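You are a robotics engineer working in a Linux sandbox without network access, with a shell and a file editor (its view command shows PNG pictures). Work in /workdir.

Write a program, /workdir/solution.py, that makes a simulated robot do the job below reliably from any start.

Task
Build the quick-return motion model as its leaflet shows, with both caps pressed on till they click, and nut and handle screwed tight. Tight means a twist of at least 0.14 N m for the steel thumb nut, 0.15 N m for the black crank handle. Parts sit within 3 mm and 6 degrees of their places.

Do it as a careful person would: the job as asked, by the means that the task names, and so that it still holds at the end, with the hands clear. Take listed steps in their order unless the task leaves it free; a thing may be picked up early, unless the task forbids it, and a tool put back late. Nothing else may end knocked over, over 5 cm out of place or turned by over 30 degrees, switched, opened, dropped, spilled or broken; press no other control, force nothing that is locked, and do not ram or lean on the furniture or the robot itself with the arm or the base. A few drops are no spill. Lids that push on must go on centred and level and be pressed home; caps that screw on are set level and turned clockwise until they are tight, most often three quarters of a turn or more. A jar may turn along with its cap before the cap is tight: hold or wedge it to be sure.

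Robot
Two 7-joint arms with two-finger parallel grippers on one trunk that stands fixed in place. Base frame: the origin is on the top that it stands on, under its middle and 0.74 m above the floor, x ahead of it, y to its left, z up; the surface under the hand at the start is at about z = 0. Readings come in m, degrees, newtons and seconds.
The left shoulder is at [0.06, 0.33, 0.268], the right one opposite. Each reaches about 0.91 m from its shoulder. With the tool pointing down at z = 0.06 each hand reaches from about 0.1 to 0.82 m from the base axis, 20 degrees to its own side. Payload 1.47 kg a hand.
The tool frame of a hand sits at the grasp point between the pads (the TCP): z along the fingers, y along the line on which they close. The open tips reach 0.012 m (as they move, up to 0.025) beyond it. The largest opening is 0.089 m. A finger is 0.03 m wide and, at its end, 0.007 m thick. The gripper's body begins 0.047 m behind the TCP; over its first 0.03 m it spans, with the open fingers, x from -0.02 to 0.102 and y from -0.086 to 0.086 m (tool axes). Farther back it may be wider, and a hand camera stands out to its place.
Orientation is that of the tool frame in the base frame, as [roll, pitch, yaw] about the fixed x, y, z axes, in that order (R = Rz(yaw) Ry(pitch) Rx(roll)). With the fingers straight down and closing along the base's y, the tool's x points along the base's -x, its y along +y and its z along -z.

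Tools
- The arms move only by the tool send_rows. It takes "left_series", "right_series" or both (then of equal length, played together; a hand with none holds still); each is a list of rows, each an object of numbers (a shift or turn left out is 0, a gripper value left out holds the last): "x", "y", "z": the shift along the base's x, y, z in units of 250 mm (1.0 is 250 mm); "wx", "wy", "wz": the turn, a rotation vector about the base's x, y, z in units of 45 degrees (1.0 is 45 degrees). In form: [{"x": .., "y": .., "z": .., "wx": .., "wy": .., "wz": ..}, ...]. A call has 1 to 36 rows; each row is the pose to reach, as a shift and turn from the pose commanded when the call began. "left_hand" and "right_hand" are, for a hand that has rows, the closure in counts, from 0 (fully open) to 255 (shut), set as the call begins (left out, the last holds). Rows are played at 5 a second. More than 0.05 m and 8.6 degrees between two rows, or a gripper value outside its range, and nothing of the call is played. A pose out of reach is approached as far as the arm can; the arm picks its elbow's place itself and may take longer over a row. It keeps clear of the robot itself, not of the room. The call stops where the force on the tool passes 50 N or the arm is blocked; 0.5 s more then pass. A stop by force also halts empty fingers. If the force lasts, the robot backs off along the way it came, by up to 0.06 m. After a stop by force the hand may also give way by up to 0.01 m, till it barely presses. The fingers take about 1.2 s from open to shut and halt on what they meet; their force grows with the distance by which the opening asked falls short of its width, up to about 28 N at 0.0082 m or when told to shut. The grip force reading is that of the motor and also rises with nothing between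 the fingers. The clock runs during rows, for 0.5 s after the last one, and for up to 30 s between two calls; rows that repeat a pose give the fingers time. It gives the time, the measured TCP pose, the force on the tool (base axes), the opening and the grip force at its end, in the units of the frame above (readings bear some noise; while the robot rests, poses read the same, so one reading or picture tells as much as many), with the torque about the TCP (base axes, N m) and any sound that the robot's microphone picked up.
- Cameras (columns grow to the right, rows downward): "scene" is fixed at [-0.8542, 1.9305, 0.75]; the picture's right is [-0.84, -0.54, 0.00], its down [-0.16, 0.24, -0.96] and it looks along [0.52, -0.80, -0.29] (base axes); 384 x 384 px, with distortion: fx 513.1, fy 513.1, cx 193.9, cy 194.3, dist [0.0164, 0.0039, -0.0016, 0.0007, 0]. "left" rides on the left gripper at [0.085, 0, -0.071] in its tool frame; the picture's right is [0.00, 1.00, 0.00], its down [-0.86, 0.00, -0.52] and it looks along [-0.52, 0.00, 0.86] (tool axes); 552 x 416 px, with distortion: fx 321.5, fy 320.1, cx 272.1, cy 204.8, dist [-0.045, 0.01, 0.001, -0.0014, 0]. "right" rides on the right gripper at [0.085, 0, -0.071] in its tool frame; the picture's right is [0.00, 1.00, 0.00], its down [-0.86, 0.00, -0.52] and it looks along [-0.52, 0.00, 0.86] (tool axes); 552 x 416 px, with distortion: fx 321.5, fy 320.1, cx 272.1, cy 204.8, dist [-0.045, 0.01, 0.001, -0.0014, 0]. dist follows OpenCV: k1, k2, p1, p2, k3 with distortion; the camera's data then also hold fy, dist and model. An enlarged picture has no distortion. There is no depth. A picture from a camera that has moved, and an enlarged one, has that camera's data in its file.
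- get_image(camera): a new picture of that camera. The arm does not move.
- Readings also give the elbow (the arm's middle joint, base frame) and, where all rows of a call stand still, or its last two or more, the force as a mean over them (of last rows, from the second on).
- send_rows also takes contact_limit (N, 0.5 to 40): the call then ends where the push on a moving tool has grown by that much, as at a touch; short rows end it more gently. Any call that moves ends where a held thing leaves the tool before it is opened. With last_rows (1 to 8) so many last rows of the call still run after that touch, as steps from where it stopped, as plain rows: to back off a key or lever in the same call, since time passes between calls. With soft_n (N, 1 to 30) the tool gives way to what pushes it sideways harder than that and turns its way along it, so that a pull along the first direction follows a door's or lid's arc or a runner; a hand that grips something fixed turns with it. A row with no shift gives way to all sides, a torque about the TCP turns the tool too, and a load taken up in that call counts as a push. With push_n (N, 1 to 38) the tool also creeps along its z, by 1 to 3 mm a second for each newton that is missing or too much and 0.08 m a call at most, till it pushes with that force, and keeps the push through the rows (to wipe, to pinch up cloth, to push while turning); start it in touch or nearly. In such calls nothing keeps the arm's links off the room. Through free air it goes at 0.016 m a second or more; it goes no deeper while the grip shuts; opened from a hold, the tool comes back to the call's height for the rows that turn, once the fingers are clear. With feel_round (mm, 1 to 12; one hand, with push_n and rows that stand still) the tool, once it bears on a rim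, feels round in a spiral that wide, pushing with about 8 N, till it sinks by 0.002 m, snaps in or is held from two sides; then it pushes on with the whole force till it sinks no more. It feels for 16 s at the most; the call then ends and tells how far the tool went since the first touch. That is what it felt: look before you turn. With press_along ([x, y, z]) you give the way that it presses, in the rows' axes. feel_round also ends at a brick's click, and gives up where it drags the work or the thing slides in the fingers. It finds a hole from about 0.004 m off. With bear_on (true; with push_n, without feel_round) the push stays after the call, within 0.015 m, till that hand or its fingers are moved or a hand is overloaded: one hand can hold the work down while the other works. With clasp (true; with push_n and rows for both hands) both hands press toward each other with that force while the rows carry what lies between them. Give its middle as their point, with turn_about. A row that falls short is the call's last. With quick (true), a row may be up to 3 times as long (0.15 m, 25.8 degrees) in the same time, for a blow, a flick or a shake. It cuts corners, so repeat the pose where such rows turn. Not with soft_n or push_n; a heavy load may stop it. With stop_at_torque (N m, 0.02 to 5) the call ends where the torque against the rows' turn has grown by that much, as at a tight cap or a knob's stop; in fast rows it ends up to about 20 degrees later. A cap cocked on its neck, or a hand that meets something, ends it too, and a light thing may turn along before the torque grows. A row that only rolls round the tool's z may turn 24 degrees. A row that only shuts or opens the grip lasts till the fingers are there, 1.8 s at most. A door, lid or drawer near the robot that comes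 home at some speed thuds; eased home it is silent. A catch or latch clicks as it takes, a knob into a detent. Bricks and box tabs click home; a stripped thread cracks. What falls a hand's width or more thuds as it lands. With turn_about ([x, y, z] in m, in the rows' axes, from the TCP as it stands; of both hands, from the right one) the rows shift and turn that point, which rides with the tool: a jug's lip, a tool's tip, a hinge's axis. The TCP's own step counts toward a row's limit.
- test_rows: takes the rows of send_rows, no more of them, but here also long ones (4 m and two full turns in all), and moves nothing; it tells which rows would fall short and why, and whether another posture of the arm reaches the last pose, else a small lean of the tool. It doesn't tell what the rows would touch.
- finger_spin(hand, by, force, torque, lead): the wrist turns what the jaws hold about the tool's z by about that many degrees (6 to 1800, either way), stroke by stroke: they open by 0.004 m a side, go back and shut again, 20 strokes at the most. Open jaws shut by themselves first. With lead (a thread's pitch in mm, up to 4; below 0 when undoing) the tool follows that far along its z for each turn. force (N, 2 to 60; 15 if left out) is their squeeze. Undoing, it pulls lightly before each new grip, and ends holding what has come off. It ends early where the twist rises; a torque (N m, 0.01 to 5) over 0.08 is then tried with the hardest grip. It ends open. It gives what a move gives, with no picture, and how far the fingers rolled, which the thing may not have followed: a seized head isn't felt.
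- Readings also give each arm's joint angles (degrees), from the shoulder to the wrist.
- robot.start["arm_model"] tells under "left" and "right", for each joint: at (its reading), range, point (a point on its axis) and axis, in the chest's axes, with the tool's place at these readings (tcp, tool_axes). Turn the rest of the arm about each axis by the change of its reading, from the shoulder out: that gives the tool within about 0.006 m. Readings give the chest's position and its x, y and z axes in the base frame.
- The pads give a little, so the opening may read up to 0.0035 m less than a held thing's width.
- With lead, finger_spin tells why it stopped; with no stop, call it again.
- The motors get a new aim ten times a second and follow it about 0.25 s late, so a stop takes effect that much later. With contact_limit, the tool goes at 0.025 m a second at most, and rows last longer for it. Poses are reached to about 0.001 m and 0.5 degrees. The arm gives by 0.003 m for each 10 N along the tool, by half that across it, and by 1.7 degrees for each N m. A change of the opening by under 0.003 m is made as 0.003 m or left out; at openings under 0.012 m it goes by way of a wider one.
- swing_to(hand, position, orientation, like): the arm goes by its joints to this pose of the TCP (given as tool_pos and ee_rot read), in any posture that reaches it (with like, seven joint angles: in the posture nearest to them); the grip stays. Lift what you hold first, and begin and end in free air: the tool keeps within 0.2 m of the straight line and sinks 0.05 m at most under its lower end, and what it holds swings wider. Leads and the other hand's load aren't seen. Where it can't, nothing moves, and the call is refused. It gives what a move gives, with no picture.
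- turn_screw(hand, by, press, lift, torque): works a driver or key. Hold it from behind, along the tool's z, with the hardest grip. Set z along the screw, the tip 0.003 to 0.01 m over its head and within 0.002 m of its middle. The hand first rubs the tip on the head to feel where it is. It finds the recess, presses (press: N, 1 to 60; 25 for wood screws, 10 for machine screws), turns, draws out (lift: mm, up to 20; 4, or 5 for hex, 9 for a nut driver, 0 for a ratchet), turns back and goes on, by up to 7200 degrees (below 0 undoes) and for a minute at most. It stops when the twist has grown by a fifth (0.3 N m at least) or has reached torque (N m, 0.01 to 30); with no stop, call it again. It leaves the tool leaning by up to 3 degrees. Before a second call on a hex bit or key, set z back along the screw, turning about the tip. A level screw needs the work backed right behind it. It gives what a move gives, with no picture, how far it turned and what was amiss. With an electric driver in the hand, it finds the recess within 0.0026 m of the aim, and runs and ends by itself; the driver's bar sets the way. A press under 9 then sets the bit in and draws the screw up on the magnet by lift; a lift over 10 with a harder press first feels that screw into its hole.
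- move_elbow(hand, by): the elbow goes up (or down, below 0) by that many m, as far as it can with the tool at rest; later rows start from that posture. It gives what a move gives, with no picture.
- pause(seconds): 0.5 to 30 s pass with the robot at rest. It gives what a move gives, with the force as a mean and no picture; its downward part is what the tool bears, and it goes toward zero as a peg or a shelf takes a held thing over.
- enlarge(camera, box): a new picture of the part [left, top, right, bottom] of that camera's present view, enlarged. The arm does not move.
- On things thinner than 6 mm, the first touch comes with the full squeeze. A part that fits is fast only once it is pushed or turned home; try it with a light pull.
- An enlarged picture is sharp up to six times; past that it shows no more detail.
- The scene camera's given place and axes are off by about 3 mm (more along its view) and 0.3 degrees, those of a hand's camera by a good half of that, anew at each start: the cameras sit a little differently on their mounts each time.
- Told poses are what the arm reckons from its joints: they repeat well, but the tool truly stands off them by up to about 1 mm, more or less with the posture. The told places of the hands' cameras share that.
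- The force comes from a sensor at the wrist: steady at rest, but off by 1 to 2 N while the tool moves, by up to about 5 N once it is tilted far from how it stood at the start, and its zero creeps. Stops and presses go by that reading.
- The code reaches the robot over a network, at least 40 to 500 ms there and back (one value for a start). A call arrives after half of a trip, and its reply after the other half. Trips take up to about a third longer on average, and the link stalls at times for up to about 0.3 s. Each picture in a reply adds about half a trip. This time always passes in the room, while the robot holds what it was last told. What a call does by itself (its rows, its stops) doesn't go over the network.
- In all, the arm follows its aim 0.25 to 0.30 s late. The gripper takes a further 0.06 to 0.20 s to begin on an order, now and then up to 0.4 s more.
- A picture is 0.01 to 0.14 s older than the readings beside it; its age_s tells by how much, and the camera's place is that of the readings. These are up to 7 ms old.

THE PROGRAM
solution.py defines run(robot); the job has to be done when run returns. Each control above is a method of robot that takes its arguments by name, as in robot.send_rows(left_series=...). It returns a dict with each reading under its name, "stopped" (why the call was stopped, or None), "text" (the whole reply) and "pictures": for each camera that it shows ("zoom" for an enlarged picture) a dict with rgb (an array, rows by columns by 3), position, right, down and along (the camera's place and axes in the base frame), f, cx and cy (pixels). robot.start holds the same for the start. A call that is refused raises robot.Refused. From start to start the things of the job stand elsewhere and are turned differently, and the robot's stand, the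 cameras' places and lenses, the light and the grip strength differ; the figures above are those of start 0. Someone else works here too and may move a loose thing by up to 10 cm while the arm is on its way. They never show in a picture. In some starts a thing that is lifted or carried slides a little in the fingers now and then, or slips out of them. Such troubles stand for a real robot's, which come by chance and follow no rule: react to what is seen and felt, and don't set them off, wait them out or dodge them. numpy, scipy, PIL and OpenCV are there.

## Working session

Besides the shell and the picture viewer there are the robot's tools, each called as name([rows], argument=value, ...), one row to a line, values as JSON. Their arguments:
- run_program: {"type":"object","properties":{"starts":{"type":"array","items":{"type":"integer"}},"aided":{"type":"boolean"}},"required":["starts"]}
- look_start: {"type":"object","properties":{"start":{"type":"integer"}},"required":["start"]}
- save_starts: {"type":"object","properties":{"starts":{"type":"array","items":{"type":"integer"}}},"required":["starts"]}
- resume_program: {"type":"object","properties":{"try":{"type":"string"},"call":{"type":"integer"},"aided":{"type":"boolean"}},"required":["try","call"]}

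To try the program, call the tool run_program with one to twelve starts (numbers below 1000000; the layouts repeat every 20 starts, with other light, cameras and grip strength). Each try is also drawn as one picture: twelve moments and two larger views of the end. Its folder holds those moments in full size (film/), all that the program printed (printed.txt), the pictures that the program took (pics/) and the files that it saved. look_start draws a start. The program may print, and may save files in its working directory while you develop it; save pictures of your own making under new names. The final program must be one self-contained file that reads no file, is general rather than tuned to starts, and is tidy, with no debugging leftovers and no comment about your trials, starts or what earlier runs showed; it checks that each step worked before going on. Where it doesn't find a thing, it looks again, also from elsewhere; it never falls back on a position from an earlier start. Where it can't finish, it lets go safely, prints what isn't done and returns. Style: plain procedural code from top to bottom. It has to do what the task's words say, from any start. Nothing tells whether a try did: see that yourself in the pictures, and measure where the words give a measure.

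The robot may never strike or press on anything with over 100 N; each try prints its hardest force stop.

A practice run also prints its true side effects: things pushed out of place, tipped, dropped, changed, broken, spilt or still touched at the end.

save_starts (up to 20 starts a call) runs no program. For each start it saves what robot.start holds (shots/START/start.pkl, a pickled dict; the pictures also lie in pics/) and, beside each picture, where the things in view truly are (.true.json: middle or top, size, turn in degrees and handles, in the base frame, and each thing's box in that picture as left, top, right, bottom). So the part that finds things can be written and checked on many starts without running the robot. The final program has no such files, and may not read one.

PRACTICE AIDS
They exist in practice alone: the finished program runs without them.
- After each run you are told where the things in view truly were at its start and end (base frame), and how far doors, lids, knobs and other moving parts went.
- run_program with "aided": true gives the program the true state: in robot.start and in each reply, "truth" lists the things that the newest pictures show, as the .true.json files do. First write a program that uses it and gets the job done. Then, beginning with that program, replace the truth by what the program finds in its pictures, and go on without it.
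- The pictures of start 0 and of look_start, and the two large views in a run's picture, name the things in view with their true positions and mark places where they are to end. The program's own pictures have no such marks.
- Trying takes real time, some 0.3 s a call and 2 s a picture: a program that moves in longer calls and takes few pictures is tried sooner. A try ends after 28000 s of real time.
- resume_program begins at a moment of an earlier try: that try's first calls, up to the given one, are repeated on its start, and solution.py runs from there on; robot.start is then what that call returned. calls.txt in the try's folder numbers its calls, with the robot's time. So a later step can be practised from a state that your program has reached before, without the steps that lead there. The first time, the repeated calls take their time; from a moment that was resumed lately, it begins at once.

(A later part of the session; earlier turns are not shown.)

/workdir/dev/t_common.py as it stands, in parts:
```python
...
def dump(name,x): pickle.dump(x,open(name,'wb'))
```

```bash
cd /workdir && sed -n 1,330p solution.py
```

```text
"""Builds the quick-return motion model. Lengths are in mm, angles in degrees, poses are 4 x 4 matrices."""
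import bisect
import contextlib
import functools
import itertools
from types import SimpleNamespace

import cv2
import numpy as np
from scipy.spatial import cKDTree
from scipy.spatial.transform import Rotation

X, Y, Z = np.eye(3)
CROSSES = np.cross(np.eye(3)[:, None], np.eye(3)).transpose(0, 2, 1)


class Record(SimpleNamespace):
    """Named values; two records are equal only if they are the same one."""
    __eq__, __ne__, __hash__ = object.__eq__, object.__ne__, object.__hash__


def altered(record, **changes):
    """A copy of the record with some values changed."""
    return Record(**vars(record) | changes)


# ---------------------------------------------------------------- poses

def unit(v):
    v = np.asarray(v, float)
    return v / np.maximum(np.linalg.norm(v, axis=-1, keepdims=True), 1e-12)


def cross_matrix(vectors):
    """The matrices that take the cross product with the vectors."""
    return np.tensordot(vectors, CROSSES, 1)


def turn(axis, angle):
    """The rotation about the axis; or, for several axes and angles, the rotations."""
    cross, angle = cross_matrix(unit(axis)), np.radians(angle)[..., None, None]
    return np.eye(3) + np.sin(angle) * cross + (1 - np.cos(angle)) * cross @ cross


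def pose(position=(0, 0, 0), axes=np.eye(3)):
    result = np.eye(4)
    result[:3, :3], result[:3, 3] = axes, position
    return result


def inverse(frame):
    return np.linalg.inv(frame)


def place(frame, points):
    return np.asarray(points, float) @ frame[:3, :3].T + frame[:3, 3]


def shifted(frame, shift):
    return pose(frame[:3, 3] + shift, frame[:3, :3])


def turned_about(frame, point, rotation):
    return pose(point + rotation @ (frame[:3, 3] - point), rotation @ frame[:3, :3])


def angle_between(a, b):
    return float(np.degrees(np.arccos(np.clip(unit(a) @ unit(b), -1, 1))))


def turn_size(rotation):
    return float(np.degrees(np.arccos(np.clip((np.trace(rotation) - 1) / 2, -1, 1))))


def turn_onto(a, b):
    """The smallest rotation that takes direction a to direction b."""
    axis = np.cross(a, b)
    if np.linalg.norm(axis) < 1e-9:
        axis = np.cross(a, X if abs(a[0]) < 0.9 else Y)
    return turn(axis, angle_between(a, b))


def heading(direction):
    return float(np.degrees(np.arctan2(direction[1], direction[0])))


# ---------------------------------------------------------------- shapes

def arc(centre, radius, first, last, count):
    angles = np.radians(np.linspace(first, last, count))
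    return np.c_[centre[0] + radius * np.cos(angles), centre[1] + radius * np.sin(angles)]


def rectangle(length, width, radius=0.0):
    """A counter-clockwise outline with rounded corners."""
    x, y = length / 2 - radius + 1e-3, width / 2 - radius + 1e-3
    count = 1 if radius == 0 else 4 if radius < 3 else 9
    corners = [(x, y), (-x, y), (-x, -y), (x, -y)]
    return np.vstack([arc(c, radius, 90 * i, 90 * i + 90, count) for i, c in enumerate(corners)])


def bevelled(bottom, top, bevel, grow=0.0):
    return [(grow - bevel, bottom), (grow, bottom + bevel), (grow, top - bevel), (grow - bevel, top)]


def solid(outline, profile, colour, at=(0, 0), ends=(-1, 1), hole=False):
    """An outline swept along z. The profile lists (growth, z); without an outline the growth is a radius.

    ends tells which way the faces look that adjoin the first and the last ring.
    """
    body = Record(profile=np.array(profile, float), colour=colour, at=np.array(at, float), ends=ends, hole=hole,
                  round=outline is None)
    if body.round:
        count = 96 if body.profile[:, 0].max() > 20 else 48 if body.profile[:, 0].max() > 5 else 24
        body.corners = np.zeros((count, 2))
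        body.sides = arc((0, 0), 1, 180 / count, 360 + 180 / count, count + 1)[:-1]
    else:
        body.corners = np.array(outline, float)
        body.sides = unit(np.roll(body.corners, -1, 0) - body.corners) @ [[0, -1], [1, 0]]
        body.origin = body.corners.min(0) - 3
        body.grid = max(0.1, np.ptp(body.corners, axis=0).max() / 1000)
        size = np.ceil((body.corners.max(0) + 3 - body.origin) / body.grid).astype(int)
        filled = np.zeros(size[::-1], np.uint8)
        cv2.fillPoly(filled, [np.round((body.corners - body.origin) / body.grid * 16).astype(np.int32)], 1, shift=4)
        body.distance = body.grid * (cv2.distanceTransform(1 - filled, cv2.DIST_L2, 5)
                                     - cv2.distanceTransform(filled, cv2.DIST_L2, 5) + filled)
    before = np.roll(body.sides, 1, 0)
    body.mitre = (body.sides + before) / (1 + (body.sides * before).sum(1, keepdims=True))
    return body


def peg(radius, bottom, top, at=(0, 0), bevel=1.0):
    return solid(None, [(radius, bottom), (radius, top - bevel), (radius - bevel, top)], "steel", at, (1, 1))


def bore(radius, bottom, top, at=(0, 0), bevel=0.3):
    return solid(None, bevelled(bottom, top, bevel, 0) * np.array([-1, 1]) + [radius, 0], None, at, hole=True)


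def within(body, points, margin):
    """Which points lie inside the body, grown by the margin."""
    z = points[..., 2]
    found = (z > body.profile[0, 1] - margin) & (z < body.profile[-1, 1] + margin)
    flat = points[found][:, :2] - body.at
    if body.round:
        distance = np.hypot(flat[:, 0], flat[:, 1])
    else:
        cell = np.clip(np.round((flat - body.origin) / body.grid), 0, np.array(body.distance.shape[::-1]) - 1)
        distance = body.distance[cell[:, 1].astype(int), cell[:, 0].astype(int)]
    found[found] = distance < np.interp(z[found], body.profile[:, 1], body.profile[:, 0]) + margin
    return found


def inside(bodies, points, margin=0.0):
    found = np.zeros(points.shape[:-1], bool)
    for body in bodies:
        if not body.hole:
            found |= within(body, points, margin)
    for body in bodies:
        if body.hole:
            found &= ~within(body, points, -margin + 0.02)
    return found


def spread(starts, ends, step):
    """Points along segments, with the number of each point's segment and the length that it stands for."""
    lengths = np.linalg.norm(ends - starts, axis=1)
    counts = np.where(lengths > 0.01, np.maximum(np.round(lengths / step), 1), 0).astype(int)
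    index = np.repeat(np.arange(len(starts)), counts)
    share = (np.arange(len(index)) - (np.cumsum(counts) - counts)[index] + 0.5) / counts[index]
    return starts[index] + share[:, None] * (ends - starts)[index], index, lengths[index] / counts[index]


def edges_and_skin(body, step):
    """Rows of (point, tangent, two face normals, length) along the edges, and of (point, normal) on the faces."""
    count, edges, skin = len(body.corners), [], []
    rings = [np.c_[body.at + body.corners + grow * body.mitre, np.full(count, z)] for grow, z in body.profile]
    faces = [np.tile(Z * body.ends[0], (count, 1))]
    for grow, rise in np.diff(body.profile, axis=0):
        faces.append(unit(np.c_[rise * body.sides, np.full(count, -grow)]) * (-1 if body.hole else 1))
    faces.append(np.tile(Z * body.ends[1], (count, 1)))
    for k, ring in enumerate(rings):
        ahead = np.roll(ring, -1, 0)
        points, i, length = spread(ring, ahead, step)
        edges.append(np.c_[points, unit(ahead - ring)[i], faces[k][i], faces[k + 1][i], length])
        if k + 1 < len(rings):
            upper = rings[k + 1]
            points, i, length = spread(ring, upper, step)
            edges.append(np.c_[points, unit(upper - ring)[i], faces[k + 1][i], faces[k + 1][i - 1], length])
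            levels = max(1, round(np.linalg.norm(upper - ring, axis=1).mean() / step))
            for share in (np.arange(levels) + 0.5) / levels:
                level = ring + share * (upper - ring)
                points, i, length = spread(level, np.roll(level, -1, 0), step)
                keep = np.diff(np.floor(np.cumsum(length) / step), prepend=0) > 0
                skin.append(np.c_[points, faces[k + 1][i]][keep])
    for ring, sign, end in ((rings[0], -1, body.ends[0]), (rings[-1], 1, body.ends[1])):
        if sign == end and not body.hole:
            spans = [np.arange(lo + step / 3, hi, step) for lo, hi in zip(ring.min(0)[:2], ring.max(0)[:2])]
            points = np.array(np.meshgrid(*spans, [ring[0, 2]])).reshape(3, -1).T
            points = points[within(body, points - 0.01 * sign * Z, 0.0)]
            skin.append(np.c_[points, np.tile(Z * sign, (len(points), 1))])
    return np.vstack(edges), np.vstack(skin)


def shape(bodies, step):
    """A model to fit to pictures and to check for collisions."""
    edges, skin, coloured = [], [], []
    for body in bodies:
        e, s = edges_and_skin(body, step)
        e = e[~inside(bodies, e[:, :3] + 0.3 * unit(e[:, 6:9] + e[:, 9:12]))]
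        s = s[~inside(bodies, s[:, :3] + 0.3 * s[:, 3:]) & inside(bodies, s[:, :3] - 0.3 * s[:, 3:])]
        e = e[np.abs(e[:, 5]) < 0.9] if body.hole and body.round else e
        edges.append(e)
        skin.append(s)
        coloured += [body.colour == bodies[0].colour] * len(s)
    edges, skin = np.vstack(edges), np.vstack(skin)
    low, high = edges[:, :3].min(0), edges[:, :3].max(0)
    return Record(bodies=bodies, colour=bodies[0].colour, step=step, bounds=np.array([low, high]),
                  centre=(low + high) / 2,
                  radius=float(np.linalg.norm(edges[:, :3] - (low + high) / 2, axis=1).max()),
                  edge=edges[:, :3], tangent=edges[:, 3:6], face_a=edges[:, 6:9], face_b=edges[:, 9:12],
                  length=edges[:, 12], crease=(edges[:, 6:9] * edges[:, 9:12]).sum(1) < 0.88,
                  skin=skin[:, :3], normal=skin[:, 3:], coloured=np.array(coloured))
# ---------------------------------------------------------------- the kit

BOARD_TOP, TRAY_TOP = 16.0, 8.0
AXLE, PIVOT, TIMING_HOLE = np.array([-30.0, 32.0]), np.array([-130.0, 32.0]), np.array([-30.0, -1.0])
CRANK, ARM_LENGTH, LINK_LENGTH = 22.0, 205.0, 75.0
RAM_TRACK, RAIL_TRACKS, RAIL_MIDDLE, ARROW_PLACE = 84.0, (64.5, 103.5), -36.0, (136.0, -36.0)
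WHEEL_LEVEL, ARM_LEVEL, LINK_LEVEL = 19.0, 37.0, 46.0


def stud(bottom, shoulder, top, at):
    return solid(None, [(4, bottom), (4, shoulder - 0.5), (3.5, shoulder), (3, shoulder + 0.01), (3, top - 1), (2, top)],
                 "steel", at, (1, 1))


def polar(radius, angle, centre=(0, 0)):
    return arc(centre, radius, angle, angle, 1)[0]


def board_bodies():
    rail_pegs = [(x, RAIL_MIDDLE + y) for x in RAIL_TRACKS for y in (-48, 48)]
    arrow_pegs = [np.add(ARROW_PLACE, (0, y)) for y in (-22, 22)] + [polar(64, a, AXLE) for a in (-125, -80)]
    return [solid(rectangle(316, 212, 4), [(0, 0), (0, BOARD_TOP - 0.6), (-0.6, BOARD_TOP)], "white"),
            solid(None, [(12, BOARD_TOP), (12, WHEEL_LEVEL)], "black", AXLE, (1, 1)), peg(4, WHEEL_LEVEL, 35, AXLE),
            solid(None, [(13, BOARD_TOP), (13, ARM_LEVEL - 0.3), (12.7, ARM_LEVEL)], "black", PIVOT, (1, 1)),
            stud(ARM_LEVEL, 46, 56, PIVOT),
            solid(None, [(3.15, 6), (3.15, BOARD_TOP - 0.3), (3.45, BOARD_TOP)], None, TIMING_HOLE, (1, 1), True),
            *[peg(3, BOARD_TOP, 28, at) for at in rail_pegs], *[peg(2.5, BOARD_TOP, 25, at) for at in arrow_pegs]]


def wheel_bodies():
    return [solid(None, bevelled(0, 8, 0.4, 44), "blue"),
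            solid(rectangle(46, 24, 12), [(0, 8), (0, 17.7), (-0.3, 18)], "blue", (CRANK / 2, 0), (1, 1)),
            stud(18, 28, 38, (CRANK, 0)), bore(4.25, 0, 18), bore(3.25, 0, 8, (-33, 0))]


def arm_bodies():
    half = np.vstack([arc((ARM_LENGTH, 0), 10, 0, 90, 7), arc((134, 9.5), 8, 3.6, 90, 6),
                      arc((66, 9.5), 8, 90, 176.4, 6), arc((0, 0), 10, 90, 180, 7)])
    return [solid(np.vstack([half, half[-2:0:-1] * (1, -1)]), bevelled(0, 8, 0.4), "yellow"),
            peg(3, 8, 23, (ARM_LENGTH, 0)), bore(4.25, 0, 8, bevel=0.4),
            solid(rectangle(68.4, 20.8), bevelled(0, 8, -0.4), None, (100.2, 0), hole=True)]


def block_bodies():
    lower = [(-1.1, 0), (-0.85, 0.25), (-0.85, 1.15), (-0.5, 1.16), (0, 1.65)]
    return [solid(rectangle(20, 20), lower + [(grow, 10 - z) for grow, z in lower[::-1]], "brass"), bore(4.28, 0, 10)]


def double_arrow_bodies():
    half = np.array([(54, 0), (32, 14), (32, 6.5), (-32, 6.5), (-32, 14)])
    return [solid(np.vstack([half, -half]), bevelled(0, 12, 0.3), "red"), *[bore(2.8, 0, 12, (x, 0)) for x in (-22, 22)]]


def curved_arrow_bodies():
    outline = np.vstack([arc((0, 0), 70.5, -135, -68.7, 16), polar(78.2, -68.7), polar(66.3, -47.3), polar(49.8, -68.7),
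                         arc((0, 0), 57.5, -68.7, -135, 16)])
    return [solid(outline, bevelled(0, 12, 0.3), "red"), *[bore(2.8, 0, 12, polar(64, a)) for a in (-125, -80)]]


def faces(width, length, bottom, top, at=(0, 0), angle=0.0, cost=0.0, roll=0.0):
    """Two opposite faces that the fingers can take; they run along the x axis of the frame."""
    spots = np.meshgrid(np.linspace(-length / 2, length / 2, 7), [0], np.linspace(-0.45, 0.45, 9) * (top - bottom))
    return Record(frame=pose((*at, (bottom + top) / 2), turn(Z, angle) @ turn(X, roll)), width=width, length=length,
                  cost=cost, spots=np.reshape(spots, (3, -1)).T)


def round_faces(radius, bottom, top):
    return [faces(2 * radius, 0, bottom, top, angle=angle) for angle in range(0, 180, 15)]


def top_and_bottom(height, length, breadth, at=(0, 0), angle=0.0):
    """The top and the bottom of a part as faces to take it by when it lies on its side."""
    return faces(height, length, (height - breadth) / 2, (height + breadth) / 2, at, angle, roll=90)


def kind(name, bodies, step, grips=(), spins=1, flips=False, rests=((X, 0),), twins=(), fixed=False):
    """A kind of thing. spins: in how many ways it looks the same when turned about z (0 for a round thing);
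    flips: it is the same upside down; rests: the turns that lay it on a side on which it can rest;
    twins: the turns, with shifts along x, after which it has nearly the same outline."""
    model = shape(bodies, step)
    turns = [turn(Z, 360 / (spins or 24) * i) for i in range(spins or 24)]
    turns += [turn(X, 180) @ rotation for rotation in turns if flips]
    points = np.vstack([model.edge[model.crease], model.skin])
    slab = np.array([model.bounds[0], (*model.bounds[1, :2], bodies[0].profile[-1, 1])]) if model.radius > 150 else None
    if slab is not None:
        points = points[(points[:, 2] > slab[1, 2] + 0.1) | (np.arange(len(points)) < model.crease.sum())]
    cloud = points[np.unique(np.floor(points / 1.6), axis=0, return_index=True)[1]]
    return Record(name=name, model=model, grips=grips, spins=spins, flips=flips, fixed=fixed, slab=slab, cloud=cloud,
                  rests=[turn(*rest) for rest in rests], grasps=None,
                  twins=[shifted(turned_about(np.eye(4), model.centre, turn(axis, angle)), x * X) for axis, angle, x in twins],
                  alike=[turned_about(np.eye(4), model.centre * flips, rotation) for rotation in turns])


MAKESHIFT = 4.0  # the cost of a grip that only serves to take a part out of a tight place
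FACE_OR_SIDE, EITHER_FACE, ANY_WAY = ((X, 0), (X, 90)), ((X, 0), (X, 180)), ((X, 0), (X, 90), (X, 180))
BOARD = kind("motion board", board_bodies(), 1.5, fixed=True)
TRAY = kind("parts board", [solid(rectangle(260, 320), [(0, 0), (0, TRAY_TOP - 0.8), (-0.8, TRAY_TOP)], "sky")], 3.0, spins=2, fixed=True)
REST = kind("wooden rest", [solid(rectangle(28, 8), [(0, 0), (0, 10)], "wood")], 1.0, spins=2, fixed=True)
HOLDER = kind("pin holder", [solid(None, [(8, 0), (8, 19)], "wood"), bore(3.5, 0, 19)], 1.0, spins=0, fixed=True)
TRAY_FITTINGS = ([(HOLDER, (92, -1.7)), (REST, (-87.3, 73.3)), (REST, (-87.3, -76.7))],
                 [(REST, (78, -62)), (REST, (78, -108))])
LEAFLET_WIDTH, LEAFLET_LEAN = 420.0, 27.0
WHEEL = kind("crank wheel", wheel_bodies(), 1.5, [faces(24, 22, 8, 18, (CRANK / 2, 0))], rests=EITHER_FACE)
PIN = kind("timing pin", [solid(None, [(8, 19), (8, 34), (7, 35)], "orange"),
                          solid(None, [(1.8, 0), (3, 1.2), (3, 19)], "steel", ends=(-1, -1))],
           0.7, round_faces(8, 19, 34), spins=0, rests=ANY_WAY)
ARM = kind("slotted arm", arm_bodies(), 1.5,
```

```bash
cd /workdir && for f in src/*.py; do awk -v f=$f 'length>120 {print f":"NR": "$0}' $f; done
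cat > /tmp/unused.py <<'E'
import ast,re,collections
s=open('/workdir/solution.py').read()
t=ast.parse(s)
names=collections.Counter(n.id for n in ast.walk(t) if isinstance(n,ast.Name) and isinstance(n.ctx,ast.Load))
for n in t.body:
    if isinstance(n,(ast.FunctionDef,ast.ClassDef)) and names[n.name]==0: print('unused def',n.name)
    if isinstance(n,ast.Assign):
        for x in ast.walk(n):
            if isinstance(x,ast.Name) and isinstance(x.ctx,ast.Store) and names[x.id]==0: print('unused const',x.id)
    if isinstance(n,(ast.Import,ast.ImportFrom)):
        for a in n.names:
            if names[a.asname or a.name]==0: print('unused import',a.name)
defs=collections.Counter(n.name for n in t.body if isinstance(n,ast.FunctionDef))
print([k for k,v in defs.items() if v>1])
for f in ast.walk(t):
    if isinstance(f,ast.FunctionDef):
        loads={x.id for x in ast.walk(f) if isinstance(x,ast.Name) and isinstance(x.ctx,ast.Load)}
        st={x.id for x in ast.walk(f) if isinstance(x,ast.Name) and isinstance(x.ctx,ast.Store)}
        args={a.arg for a in f.args.args}
        u=(st|args)-loads-{'_'}
        if u: print(f.name,'unused',u)
attrs=collections.Counter(n.attr for n in ast.walk(t) if isinstance(n,ast.Attribute) and isinstance(n.ctx,ast.Load))
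for n in ast.walk(t):
    if isinstance(n,ast.Call) and getattr(n.func,'id','') in('Record','altered'):
        for k in n.keywords:
            if k.arg and attrs[k.arg]==0: print('unused field',k.arg,n.lineno)
    if isinstance(n,ast.Attribute) and isinstance(n.ctx,ast.Store) and attrs[n.attr]==0: print('unused attr',n.attr,n.lineno)
import builtins
glob={n.name for n in t.body if isinstance(n,(ast.FunctionDef,ast.ClassDef))}|{x.id for x in ast.walk(t) if isinstance(x,ast.Name) and isinstance(x.ctx,ast.Store)}|{a.arg for a in ast.walk(t) if isinstance(a,ast.arg)}|{a.asname or a.name for n in t.body if isinstance(n,(ast.Import,ast.ImportFrom)) for a in n.names}|{f.name for f in ast.walk(t) if isinstance(f,ast.FunctionDef)}|{h.name for h in ast.walk(t) if isinstance(h,ast.ExceptHandler) and h.name}
print('undefined',[n for n in names if n not in glob and not hasattr(builtins,n)])
E
python3 /tmp/unused.py; grep -n "print(" solution.py
```

```text
src/20_parts.py:11:     return solid(None, [(4, bottom), (4, shoulder - 0.5), (3.5, shoulder), (3, shoulder + 0.01), (3, top - 1), (2, top)],
src/20_parts.py:51:     return [solid(np.vstack([half, -half]), bevelled(0, 12, 0.3), "red"), *[bore(2.8, 0, 12, (x, 0)) for x in (-22, 22)]]
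src/20_parts.py:90:                   twins=[shifted(turned_about(np.eye(4), model.centre, turn(axis, angle)), x * X) for axis, angle, x in twins],
src/20_parts.py:97: TRAY = kind("parts board", [solid(rectangle(260, 320), [(0, 0), (0, TRAY_TOP - 0.8), (-0.8, TRAY_TOP)], "sky")], 3.0, spins=2, fixed=True)
src/20_parts.py:111: BLOCK = kind("slide block", block_bodies(), 0.7, [faces(20, 19, 1.5, 8.5, angle=a) for a in (0, 90)] + [top_and_bottom(10, 18, 18)],
src/20_parts.py:130:                          solid(None, [(7, 0), (7.5, 0.5), (7.5, 3)], "steel", ends=(-1, -1)), bore(3.3, 0, 13, bevel=0.7)],
src/20_parts.py:135:               0.7, round_faces(12.9, 0.5, 19) + [top_and_bottom(22, 17, 17)], spins=0, rests=ANY_WAY, twins=[(X, 180, 0)])
src/20_parts.py:139:                     + [top_and_bottom(12, 28, 13, (x, 0)) for x in (0, -18, 18)], spins=2, flips=True, rests=FACE_OR_SIDE)
src/30_fit.py:34:     return cv2.Scharr(image, -1, 1, 0) / 32, cv2.Scharr(image, -1, 0, 1) / 32, cv2.GaussianBlur(image[..., 0], (0, 0), 2.0)
src/35_search.py:18:         small = make_view(rgb, view.camera, view.focal * ratio, (view.centre + 0.5) * ratio - 0.5, free.astype(np.uint8))
src/35_search.py:22:         ground = cv2.resize(np.uint8(np.clip(rgb[..., 1], 0, 255)), None, fx=0.25, fy=0.25, interpolation=cv2.INTER_AREA)
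src/35_search.py:52:             like = (0.5 + 0.5 * like) * ramp(depth, 0.3, 0.2) * ramp(small.lightness, 1.05, 0.7) if colour == "black" else like
src/35_search.py:214:             colours.append(sample(likeness(small, model.colour), project(small, place(frame, model.skin[skin]))[0]) / 255)
src/35_search.py:313:     return [support(kind.model, refine(kind.model, frame, [view], (1.5, 0.7, 0.4), prior=prior), [view]) for view in views]
src/35_search.py:321:     twins = [refine(kind.model, frame @ twin, views, (3, 1.5, 0.8, 0.5), prior=belief(frame @ twin, (4, 4, 1), (2, 2, 3)))
src/35_search.py:330:         return np.max([sample(likeness(small, "wood"), project(small, tops)[0]) for small in map(coarse, views)], 0).mean()
src/35_search.py:332:     return max(([Record(kind=kind, pose=tray.pose @ alike @ pose((*at, TRAY_TOP)), placed=False) for kind, at in fittings]
src/40_arm.py:141:     """How far the arm stays from the table and the things on it, the walls, the shelf, the mast and the robot itself."""
src/40_arm.py:193:         if joints is None or abs(joints[6]) > 171 - spare or any(np.abs(joints - bad).max() < 8 for bad in hand.shunned):
src/40_arm.py:195:         if has_room(joints, width, APART) and all(has_room(posture(hand, stop, joints), opening) for stop, opening in stops):
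src/40_arm.py:219:     count = max(np.linalg.norm(goal[:3, 3] - origin[:3, 3]) / step, turn_size(goal[:3, :3] @ origin[:3, :3].T) / min(step, 7))
src/45_travel.py:21:                   slabs=[(inverse(thing.pose), thing.kind.slab[None]) for thing in things if thing.kind.slab is not None])
src/45_travel.py:114:     return [pose((x, y * hand.outward, z), pointing_down(heading((x - 60, (y - 330) * hand.outward)))) for x, y, z in PARKING]
src/45_travel.py:118:     """Shifts the tool a little, without turning it, to where its arm is farther from the other; tells whether it did."""
src/45_travel.py:127:         if gap(joints) > gap(hand.joints) + 15 and min(map(gap, steps_between(hand.joints, joints))) > gap(hand.joints) - 3 \
src/45_travel.py:163:         return (np.linalg.norm(swept[:, None] - line, axis=2).min(1).max() < 160 and swept[:, 2].min() > line[:, 2].min() - 35
src/50_look.py:96:     view = joined([enlargement(cell, hand, corner, corner + size) for corner in np.array(list(itertools.product(*spots)))])
src/55_stock.py:114:         for kind, parts in itertools.groupby([thing for thing in cell.things if thing.pose is None], lambda thing: thing.kind):
src/55_stock.py:148:             frame = refine(thing.kind.model, thing.pose, near, (3, 1.5, 0.7), prior=belief(thing.pose, (3, 3, 2), (3, 3, 5)))
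src/55_stock.py:193:                                 - abs(yaw) / 400 - slant / 200 - distance / 300 - aim / 100 - np.linalg.norm(away) / 1000,
src/55_stock.py:212:     """Looks closely at the place where the part is thought to be, and again if it lies otherwise; tells if it is there."""
src/60_grasp.py:46:     postures = {angle: reach(cell, hand, bearing_pose(cell, angle, 0), 0, stops=[(bearing_pose(cell, angle, HOVER), OPEN)])
src/60_grasp.py:56:     above, holding = posture(hand, shifted(arm_chain(hand, joints)[0], HOVER * Z), joints, slack=0), altered(hand, width=width)
src/60_grasp.py:104:     for cost, number in sorted((wrist_cost(hand, tool), i) for i, tool in enumerate(tools) if lean_of(tool) < seat.lean):
src/60_grasp.py:144:             fingers = place(tool, box_corners(hand_boxes(round(width))))[..., 2].min() + 1.6 * abs(np.sin(np.radians(2 * lean)))
src/60_grasp.py:151:                  if hand_gap(around, shifted(way.tool, 4 * Z), width + 12, 2) > 1.5 and can_reach(hand, way.tool, width + 12)),
src/60_grasp.py:156:     """The best way to hold a part out by one end, upright, for the other hand to take, with room to draw back; or None."""
src/60_grasp.py:160:         tools = [pose((x, 0, 200), turn(Z, yaw)) @ alike @ inverse(in_hand) for yaw in range(-40, 41, 20) for alike in kind.alike]
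src/60_grasp.py:161:         costs = [angle_between(tool[:3, 2], unit(tool[:3, 3] - hand.points[0]) - hand.outward * Y) / 60 for tool in tools]
src/60_grasp.py:185:                      if hand.load is None and not hand.bearing and np.linalg.norm(tools[i, :3, 3] - hand.points[0]) < 820)
src/65_handle.py:19:     if left() < slow + 3 or not move(cell, hand, shifted(hand.tool, (left() - slow) * way), 4, contact_limit=force)["stopped"]:
src/65_handle.py:155:         rows += [(abs(aside) / 3 + 2 * rise, (met[:, 0].min() - 16, aside, level), 9) for rise, level in enumerate(levels)]
src/65_handle.py:171:     clutter, floor, out, strokes = clutter_map(cell, others), floor_under(others, points).min(), from_feet(cell, centre), []
src/65_handle.py:200:                 and can_reach(hand, first, 0) and can_reach(hand, last, 0) and travel(cell, hand, first @ BACK, first, 1):
src/70_job.py:91:     """The merit and the pose of a part of the model that stood at the frame, and may have slid or turned as it is free to."""
src/70_job.py:205:     if turn_size(tool[:3, :3] @ hand.tool[:3, :3].T) > 3 and not travel(cell, hand, shifted(tool, above + 10 * Z), tool):
src/70_job.py:235:     """Starts a part that has two things to join: it enters the one that can move, and draws it into line with the other."""
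src/70_job.py:238:     first = probe(cell, hand, shifted(canted(seat, tool), seat.entry + 13 * Z), shifts[:3] + [across, -across] + shifts[3:])
src/70_job.py:335:         guesses += [turned_about(frame, place(frame, (end, *model.centre[1:])), turn(frame[:3, 1], side * 450 / model.radius))
src/70_job.py:338:     fits = [refine(model, guess, views, (2, 1, 0.5, 0.3), others, belief(guess, (2, 2, 2), (2, 2, 3))) for guess in guesses]
src/70_job.py:344:     """Looks whether the part sits on its seat, and notes where it is; one that felt tight has the benefit of the doubt."""
src/70_job.py:346:     views = views_of_seat(cell, hand, shifted(hand.tool, -45 * Z), place(seat.pose, kind.cloud[::len(kind.cloud) // 9]), 8)
src/70_job.py:354:     thing.pose = refine(kind.model, frame, views, (2, 1, 0.5, 0.3), others, belief(frame, (1.5, 1.5, 0.1), (0.1, 0.1, 2)))
src/70_job.py:440:             take_readings(cell, cell.robot.finger_spin(hand=hand.name, by=-1800, force=40, torque=2 * TIGHT, lead=-PITCH))
unused def turn_onto
[]
candidates unused {'merit'}
unused field step 218
unused field seen 734
unused attr moment 962
undefined []
2689:        print("Not fitted:", ", ".join(kind.name for kind, _ in open_steps(cell)))
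2691:        print("The model is built: both caps clicked, and the nut and the handle are tight.")
```

```bash
cd /workdir && python3 -c "import black" 2>&1; cat > dev/wrap.py <<'E'
import ast,glob,io,tokenize
LIM=120
def wrap(text):
    lines=text.split('\n')
    toks=list(tokenize.generate_tokens(io.StringIO(text).readline))
    stack=[];cands={}
    for i,t in enumerate(toks):
        r,c=t.start
        if len(lines[r-1])>LIM and stack and t.type not in(tokenize.NL,tokenize.COMMENT):
            p=toks[i-1]
            if p.end[0]==r and (p.string==',' or t.string in('for','if','else','and','or') or (t.string in('+','-') and lines[r-1][c-1]==' ' and lines[r-1][c+1]==' ')):
                cands.setdefault(r,[]).append((len(stack),0 if t.string=='for' else 1 if p.string==',' else 2,c,stack[-1]+1))
        if t.type==tokenize.OP and t.string in'([{': stack.append(c)
        if t.type==tokenize.OP and t.string in')]}': stack.pop()
    for r in sorted(cands):
        L=lines[r-1]
        ok=[k for k in cands[r] if k[2]-1<=LIM and k[3]+len(L)-k[2]<=LIM]
        if not ok: continue
        d,_,c,ind=min(ok,key=lambda k:(k[0],k[1],-k[2]))
        lines[r-1]=L[:c].rstrip()+'\n'+' '*ind+L[c:]
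    return '\n'.join(lines)
for f in sorted(glob.glob('/workdir/src/*.py')):
    s=open(f).read(); n=wrap(s)
    assert ast.dump(ast.parse(s))==ast.dump(ast.parse(n))
    open(f,'w').write(n)
E
python3 dev/wrap.py; diff -r bak/src14 src | grep '^>' | cut -c3-; echo; for f in src/*.py; do awk -v f=$f 'length>120 {print f":"NR": "$0}' $f; done; grep -n "def candidates" -A22 src/*.py | grep -n merit; grep -n "seen=\|\.moment\|step=step" src/*.py; grep -n "turn_onto\|\.seen\|\.moment\|\.step\b" dev/t_log.py dev/mock.py
```

```text
Traceback (most recent call last):
  File "<string>", line 1, in <module>
    import black
ModuleNotFoundError: No module named 'black'
    return solid(None,
                 [(4, bottom), (4, shoulder - 0.5), (3.5, shoulder), (3, shoulder + 0.01), (3, top - 1), (2, top)],
    return [solid(np.vstack([half, -half]), bevelled(0, 12, 0.3), "red"),
            *[bore(2.8, 0, 12, (x, 0)) for x in (-22, 22)]]
                  twins=[shifted(turned_about(np.eye(4), model.centre, turn(axis, angle)), x * X)
                         for axis, angle, x in twins],
TRAY = kind("parts board", [solid(rectangle(260, 320), [(0, 0), (0, TRAY_TOP - 0.8), (-0.8, TRAY_TOP)], "sky")], 3.0,
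            spins=2, fixed=True)
BLOCK = kind("slide block", block_bodies(), 0.7,
             [faces(20, 19, 1.5, 8.5, angle=a) for a in (0, 90)] + [top_and_bottom(10, 18, 18)],
                         solid(None, [(7, 0), (7.5, 0.5), (7.5, 3)], "steel", ends=(-1, -1)),
                         bore(3.3, 0, 13, bevel=0.7)],
              0.7, round_faces(12.9, 0.5, 19) + [top_and_bottom(22, 17, 17)], spins=0, rests=ANY_WAY,
              twins=[(X, 180, 0)])
                    + [top_and_bottom(12, 28, 13, (x, 0)) for x in (0, -18, 18)], spins=2, flips=True,
                    rests=FACE_OR_SIDE)
    return cv2.Scharr(image, -1, 1, 0) / 32, cv2.Scharr(image, -1, 0, 1) / 32, cv2.GaussianBlur(image[..., 0], (0, 0),
                                                                                                2.0)
        small = make_view(rgb, view.camera, view.focal * ratio, (view.centre + 0.5) * ratio - 0.5,
                          free.astype(np.uint8))
        ground = cv2.resize(np.uint8(np.clip(rgb[..., 1], 0, 255)), None, fx=0.25, fy=0.25,
                            interpolation=cv2.INTER_AREA)
            like = (0.5 + 0.5 * like) * ramp(depth, 0.3, 0.2) * ramp(small.lightness, 1.05,
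                                                                     0.7) if colour == "black" else like
            colours.append(sample(likeness(small, model.colour),
                                  project(small, place(frame, model.skin[skin]))[0]) / 255)
    return [support(kind.model, refine(kind.model, frame, [view], (1.5, 0.7, 0.4), prior=prior), [view])
            for view in views]
    twins = [refine(kind.model, frame @ twin, views, (3, 1.5, 0.8, 0.5),
                    prior=belief(frame @ twin, (4, 4, 1), (2, 2, 3)))
        return np.max([sample(likeness(small, "wood"), project(small, tops)[0]) for small in map(coarse, views)],
                      0).mean()
    return max(([Record(kind=kind, pose=tray.pose @ alike @ pose((*at, TRAY_TOP)), placed=False)
                 for kind, at in fittings]
        if joints is None or abs(joints[6]) > 171 - spare or any(np.abs(joints - bad).max() < 8
                                                                 for bad in hand.shunned):
        if has_room(joints, width, APART) and all(has_room(posture(hand, stop, joints), opening)
                                                  for stop, opening in stops):
    count = max(np.linalg.norm(goal[:3, 3] - origin[:3, 3]) / step,
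                turn_size(goal[:3, :3] @ origin[:3, :3].T) / min(step, 7))
                  slabs=[(inverse(thing.pose), thing.kind.slab[None])
                         for thing in things if thing.kind.slab is not None])
    return [pose((x, y * hand.outward, z), pointing_down(heading((x - 60, (y - 330) * hand.outward))))
            for x, y, z in PARKING]
        if gap(joints) > gap(hand.joints) + 15 and min(map(gap,
                                                           steps_between(hand.joints, joints))) > gap(hand.joints) - 3 \
        return (np.linalg.norm(swept[:, None] - line, axis=2).min(1).max() < 160
                and swept[:, 2].min() > line[:, 2].min() - 35
    view = joined([enlargement(cell, hand, corner, corner + size)
                   for corner in np.array(list(itertools.product(*spots)))])
        for kind, parts in itertools.groupby([thing for thing in cell.things if thing.pose is None],
                                             lambda thing: thing.kind):
            frame = refine(thing.kind.model, thing.pose, near, (3, 1.5, 0.7),
                           prior=belief(thing.pose, (3, 3, 2), (3, 3, 5)))
                                - abs(yaw) / 400 - slant / 200 - distance / 300 - aim / 100
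                                - np.linalg.norm(away) / 1000,
    postures = {angle: reach(cell, hand, bearing_pose(cell, angle, 0), 0,
                             stops=[(bearing_pose(cell, angle, HOVER), OPEN)])
    above, holding = posture(hand, shifted(arm_chain(hand, joints)[0], HOVER * Z), joints,
                             slack=0), altered(hand, width=width)
    for cost, number in sorted((wrist_cost(hand, tool), i)
                               for i, tool in enumerate(tools) if lean_of(tool) < seat.lean):
                 if hand_gap(around, shifted(way.tool, 4 * Z), width + 12, 2) > 1.5
                 and can_reach(hand, way.tool, width + 12)),
        tools = [pose((x, 0, 200), turn(Z, yaw)) @ alike @ inverse(in_hand) for yaw in range(-40, 41, 20)
                 for alike in kind.alike]
        costs = [angle_between(tool[:3, 2], unit(tool[:3, 3] - hand.points[0]) - hand.outward * Y) / 60
                 for tool in tools]
                     if hand.load is None and not hand.bearing
                     and np.linalg.norm(tools[i, :3, 3] - hand.points[0]) < 820)
    if left() < slow + 3 or not move(cell, hand, shifted(hand.tool, (left() - slow) * way), 4,
                                     contact_limit=force)["stopped"]:
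        rows += [(abs(aside) / 3 + 2 * rise, (met[:, 0].min() - 16, aside, level), 9)
                 for rise, level in enumerate(levels)]
    clutter, floor, out, strokes = clutter_map(cell, others), floor_under(others, points).min(), from_feet(cell,
                                                                                                           centre), []
                and can_reach(hand, first, 0) and can_reach(hand, last, 0) and travel(cell, hand, first @ BACK, first,
                                                                                      1):
    if turn_size(tool[:3, :3] @ hand.tool[:3, :3].T) > 3 and not travel(cell, hand, shifted(tool, above + 10 * Z),
                                                                        tool):
    first = probe(cell, hand, shifted(canted(seat, tool), seat.entry + 13 * Z),
                  shifts[:3] + [across, -across] + shifts[3:])
        guesses += [turned_about(frame, place(frame, (end, *model.centre[1:])),
                                 turn(frame[:3, 1], side * 450 / model.radius))
    fits = [refine(model, guess, views, (2, 1, 0.5, 0.3), others, belief(guess, (2, 2, 2), (2, 2, 3)))
            for guess in guesses]
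    views = views_of_seat(cell, hand, shifted(hand.tool, -45 * Z), place(seat.pose, kind.cloud[::len(kind.cloud) // 9]),
                          8)
    thing.pose = refine(kind.model, frame, views, (2, 1, 0.5, 0.3), others,
                        belief(frame, (1.5, 1.5, 0.1), (0.1, 0.1, 2)))
            take_readings(cell,
                          cell.robot.finger_spin(hand=hand.name, by=-1800, force=40, torque=2 * TIGHT, lead=-PITCH))

src/40_arm.py:141:     """How far the arm stays from the table and the things on it, the walls, the shelf, the mast and the robot itself."""
src/45_travel.py:120:     """Shifts the tool a little, without turning it, to where its arm is farther from the other; tells whether it did."""
src/55_stock.py:215:     """Looks closely at the place where the part is thought to be, and again if it lies otherwise; tells if it is there."""
src/60_grasp.py:147:             fingers = place(tool, box_corners(hand_boxes(round(width))))[..., 2].min() + 1.6 * abs(np.sin(np.radians(2 * lean)))
src/60_grasp.py:160:     """The best way to hold a part out by one end, upright, for the other hand to take, with room to draw back; or None."""
src/70_job.py:91:     """The merit and the pose of a part of the model that stood at the frame, and may have slid or turned as it is free to."""
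src/70_job.py:236:     """Starts a part that has two things to join: it enters the one that can move, and draws it into line with the other."""
src/70_job.py:348:     """Looks whether the part sits on its seat, and notes where it is; one that felt tight has the benefit of the doubt."""
13:src/35_search.py-304-    for merit, frame, view in kept:
src/10_geom.py:218:    return Record(bodies=bodies, colour=bodies[0].colour, step=step, bounds=np.array([low, high]),
src/35_search.py:221:    fit = Record(edges=total / weights, colour=colours.mean() if len(colours) else 0.0, seen=seen, evidence=evidence)
src/40_arm.py:81:        hand.moment = np.array(reply[hand.name + "_moment"])
dev/mock.py:57:        t=tilt_of(th.pose); z=th.pose[:3,2]; w=Z if t<45 else -Z if t>135 else unit(z*(1,1,0)); th.pose=turned_about(th.pose,middle_of(th),turn_onto(z,w)); th.pose=shifted(th.pose,-Z*height_over_floor(standing(cell),th.kind,th.pose)); OUT.append('%.0f'%t)
dev/mock.py:62:    if r and (tilt_of(th.pose)<50 or 'arrow' in th.kind.name): th.pose=turned_about(th.pose,middle_of(th),turn_onto(th.pose[:3,2],Z)); th.pose=shifted(th.pose,-Z*height_over_floor(standing(cell),th.kind,th.pose))
```

```bash
cd /workdir && sed -n 30,36p src/30_fit.py; echo ..; sed -n 50,57p src/35_search.py; echo ..; sed -n 205,223p src/35_search.py; echo ..;  sed -n 300,310p src/35_search.py; echo ..; sed -n 333,341p src/35_search.py; echo ..; sed -n 76,84p src/40_arm.py; echo ..; sed -n 190,200p src/40_arm.py; echo ..; sed -n 126,134p src/45_travel.py; echo ..; sed -n 55,60p src/60_grasp.py; echo ..; sed -n 145,149p src/60_grasp.py; echo ..; sed -n 19,22p src/65_handle.py; sed -n 172,176p src/65_handle.py; sed -n 201,206p src/65_handle.py; echo ..; sed -n 204,208p src/70_job.py; sed -n 348,352p src/70_job.py; sed -n 443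,449p src/70_job.py; grep -n "turn_onto" src/*.py; for f in src/*.py; do echo $f; tail -c 60 $f | od -c | tail -3|head -2; head -2 $f; done
```

```text
    image = rgb.astype(np.float32) @ TO_OPPONENT.T
    for _ in range(level):
        image = cv2.pyrDown(image)
    image = cv2.GaussianBlur(image, (0, 0), 0.8 if level == 0 else 0.5)
    return cv2.Scharr(image, -1, 1, 0) / 32, cv2.Scharr(image, -1, 0, 1) / 32, cv2.GaussianBlur(image[..., 0], (0, 0),
                                                                                                2.0)

..
            like *= ramp(depth / usual, 2.2, 1.7) if colour in ("sky", "wood") else 1
        else:
            like = ramp(depth, 0.2, 0.09)
            like *= ramp(small.lightness, 0.85, 1.25) if colour == "white" else 1
            like = (0.5 + 0.5 * like) * ramp(depth, 0.3, 0.2) * ramp(small.lightness, 1.05,
                                                                     0.7) if colour == "black" else like
        small.likeness[colour] = np.uint8(255 * like * small.open)
    return small.likeness[colour]
..
        lengths = m.length * np.where(outline, 1.0, 0.4)
        outward = (model.face_a[index] + model.face_b[index]) @ frame[:3, :3].T
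        out = m.direction * np.sign((m.direction * outward).sum(1, keepdims=True)) @ view.camera[:3, :3]
        sector = (np.arctan2(out[:, 1], out[:, 0]) / np.pi * 4 + 4).astype(int) % 8
        shares = lengths / (np.bincount(sector, lengths)[sector] + 3) ** 0.65
        total, weights = total + met @ shares, weights + shares.sum()
        evidence += distinct(m) @ (met - 0.3)
        facing = ((place(inverse(frame), view.camera[:3, 3]) - model.skin) * model.normal).sum(1) > 0
        skin = np.flatnonzero(facing & model.coloured)
        skin = skin[::1 + len(skin) // 200]
        skin = skin[visible(model, frame, view, model.skin[skin], others)]
        if len(skin):
            colours.append(sample(likeness(small, model.colour),
                                  project(small, place(frame, model.skin[skin]))[0]) / 255)
            seen = max(seen, sample(view.free, project(view, place(frame, model.edge[::7]))[0]).mean())
    colours = np.concatenate(colours)
    fit = Record(edges=total / weights, colour=colours.mean() if len(colours) else 0.0, seen=seen, evidence=evidence)
    fit.score = fit.edges * (0.4 + 0.6 * ramp(fit.colour, 0, 0.6)) * ramp(seen, 0, 0.6)
    return fit
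..
        if row[0] > 0.6 * rough[0][0] and len(kept) < count and \
                not any(same_pose(kind, row[1], other[1], max(10, kind.model.radius / 3), 40) for other in kept):
            kept.append(row)
    found = []
    for merit, frame, view in kept:
        near = [other for other in views if sample(other.free, project(other, place(frame, kind.cloud[::50]))[0]).any()]
        found.append(fitted(things, kind, frame, view, near, 0.3))
        if not kind.fixed:
            better, frame = best_tilt(kind, frame, view)
            if better > 0.8 * rough[0][0]:
                found.append(fitted(things, kind, frame, view, near, 20))
..
    """The wooden rests and the pin holder of a parts board, in the arrangement that the pictures show."""
    def woodenness(fittings):
        tops = np.vstack([place(thing.pose, thing.kind.cloud[thing.kind.cloud[:, 2] > 9]) for thing in fittings])
        return np.max([sample(likeness(small, "wood"), project(small, tops)[0]) for small in map(coarse, views)],
                      0).mean()

    return max(([Record(kind=kind, pose=tray.pose @ alike @ pose((*at, TRAY_TOP)), placed=False)
                 for kind, at in fittings]
                for fittings in TRAY_FITTINGS for alike in TRAY.alike), key=woodenness)
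..
        hand.tool = pose(np.array(reply[hand.name + "_tool_pos"]) * 1000,
                         Rotation.from_euler("xyz", reply[hand.name + "_ee_rot"], degrees=True).as_matrix())
        hand.joints = np.array(reply[hand.name + "_joint angles"])
        hand.width = reply[hand.name + "_gripper_width"] * 1000
        hand.force = np.array(reply[hand.name + "_contact_force"])
        hand.moment = np.array(reply[hand.name + "_moment"])
    cell.heard += str(reply.get("heard", ""))
    for hand in cell.hands:
        if hand.load is not None and abs(hand.width - hand.squeezed) > 4:
..
    guesses = [rough_posture(hand, goal, twist, over) for over in wrists for twist in (0, 35, -35, 70, -70)]
    for guess in [hand.joints] * is_close(hand, goal) + guesses:
        joints = posture(hand, goal, guess)
        if joints is None or abs(joints[6]) > 171 - spare or any(np.abs(joints - bad).max() < 8
                                                                 for bad in hand.shunned):
            continue
        if has_room(joints, width, APART) and all(has_room(posture(hand, stop, joints), opening)
                                                  for stop, opening in stops):
            return joints
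    return None

..
    goals = [shifted(hand.tool, shift) for shift in itertools.product((-80, 0, 80), (-80, 0, 80), (0, 60))]
    stops = [(goal, posture(hand, goal, hand.joints)) for goal in goals]
    for goal, joints in sorted((stop for stop in stops if stop[1] is not None), key=lambda stop: -gap(stop[1])):
        if gap(joints) > gap(hand.joints) + 15 and min(map(gap,
                                                           steps_between(hand.joints, joints))) > gap(hand.joints) - 3 \
                and way_is_clear(cell, hand, around, hand.joints, joints):
            return follow(cell, hand, [(goal, joints)])
    return False

..
    Before the part is gripped, more room is asked for.
    """
    above, holding = posture(hand, shifted(arm_chain(hand, joints)[0], HOVER * Z), joints,
                             slack=0), altered(hand, width=width)
    gaps = {angle: min(arms_gap(holding, joints, helper, bearing), arms_gap(holding, above, helper, bearing) + 10)
            for angle, bearing in postures.items() if above is not None}
..
            tool = pose(-pointing_down(0, lean) @ place(in_hand, kind.model.centre), pointing_down(0, lean))
            part = place(tool @ in_hand, kind.cloud)[:, 2].min()
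            fingers = place(tool, box_corners(hand_boxes(round(width))))[..., 2].min() + 1.6 * abs(np.sin(np.radians(2 * lean)))
            fall = max(0.0, part - fingers + 1)
            for yaw in heading(outward) + np.arange(-150, 151, 30) if fall < 6 else ():
..
    if left() < slow + 3 or not move(cell, hand, shifted(hand.tool, (left() - slow) * way), 4,
                                     contact_limit=force)["stopped"]:
        move(cell, hand, shifted(hand.tool, left() * way), 1, contact_limit=force)
    return left()
    centre, points = middle_of(thing) * (1, 1, 0), place(thing.pose, thing.kind.cloud[::3])
    clutter, floor, out, strokes = clutter_map(cell, others), floor_under(others, points).min(), from_feet(cell,
                                                                                                           centre), []
    on_edge = bool(abs(thing.pose[2, 2]) < 0.5 and np.ptp(points[:, 2]) > 1.4 * np.ptp(thing.kind.cloud[:, 2]))
    leaning = [turn(np.cross(Z, out), lean) @ pointing_down(heading(out) + yaw)
        hand, first, last = stroke.hand, stroke.first, stroke.last
        if all(hand_gap(around, between(first, last, share), 0, 1) > 1.5 for share in (0, 0.33, 0.67, 1)) \
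                and can_reach(hand, first, 0) and can_reach(hand, last, 0) and travel(cell, hand, first @ BACK, first,
                                                                                      1):
            cell.shoved.append(middle_of(thing) * (1, 1, 0))
            set_fingers(cell, hand, 0)
..
    tool, seat.short = tool_at_seat(), way.short
    if turn_size(tool[:3, :3] @ hand.tool[:3, :3].T) > 3 and not travel(cell, hand, shifted(tool, above + 10 * Z),
                                                                        tool):
        return None
    return (seat, tool) if adjust(cell, hand, shifted(canted(seat, tool), above)) else None
    """Looks whether the part sits on its seat, and notes where it is; one that felt tight has the benefit of the doubt."""
    kind = thing.kind
    views = views_of_seat(cell, hand, shifted(hand.tool, -45 * Z), place(seat.pose, kind.cloud[::len(kind.cloud) // 9]),
                          8)
    thing.pose, merit = true_pose(cell, thing, seat.pose, views) if len(views) == 2 else (seat.pose, 0)
        judge(cell, hand, thing, seat, make_fast(cell, hand, seat))
    else:
        if is_on_thread(thing, seat):
            take_readings(cell,
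                          cell.robot.finger_spin(hand=hand.name, by=-1800, force=40, torque=2 * TIGHT, lead=-PITCH))
        lift(cell, hand)
    return True
src/10_geom.py:75:def turn_onto(a, b):
src/10_geom.py
0000040   o   l   o   u   r   e   d   =   n   p   .   a   r   r   a   y
0000060   (   c   o   l   o   u   r   e   d   )   )  \n
"""Builds the quick-return motion model. Lengths are in mm, angles in degrees, poses are 4 x 4 matrices."""
import bisect
src/20_parts.py
0000040   s   t   s   =   (   *   A   N   Y   _   W   A   Y   ,       (
0000060   X   ,       -   9   0   )   )   )  \n  \n  \n
# ---------------------------------------------------------------- the kit

src/30_fit.py
0000040                       b   r   e   a   k  \n                   r
0000060   e   t   u   r   n       f   r   a   m   e  \n


src/35_search.py
0000040   c   o   l   u   m   n   ]   )  \n                   r   e   t
0000060   u   r   n       f   r   a   m   e  \n  \n  \n
# ---------------------------------------------------------------- finding things in pictures

src/40_arm.py
0000040   t   (   )   ,       l   i   k   e   =   j   o   i   n   t   s
0000060   .   t   o   l   i   s   t   (   )   )   )  \n


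src/45_travel.py
0000040   (   j   o   i   n   t   s   )  \n                   r   e   t
0000060   u   r   n       F   a   l   s   e  \n  \n  \n
# ---------------------------------------------------------------- getting about

src/50_look.py
0000040   d   .   t   o   o   l   )   ,       h   a   n   d   .   t   i
0000060   n   t       *       c   a   s   t  \n  \n  \n


src/55_stock.py
0000040   e   t   u   r   n       T   r   u   e  \n                   r
0000060   e   t   u   r   n       F   a   l   s   e  \n


src/60_grasp.py
0000040   r   e   t   u   r   n       p   l   a   n  \n                
0000060   r   e   t   u   r   n       N   o   n   e  \n


src/65_handle.py
0000040   e   t   u   r   n       T   r   u   e  \n                   r
0000060   e   t   u   r   n       F   a   l   s   e  \n


src/70_job.py
0000040   a   n   d       t   h   e       h   a   n   d   l   e       a
0000060   r   e       t   i   g   h   t   .   "   )  \n
```

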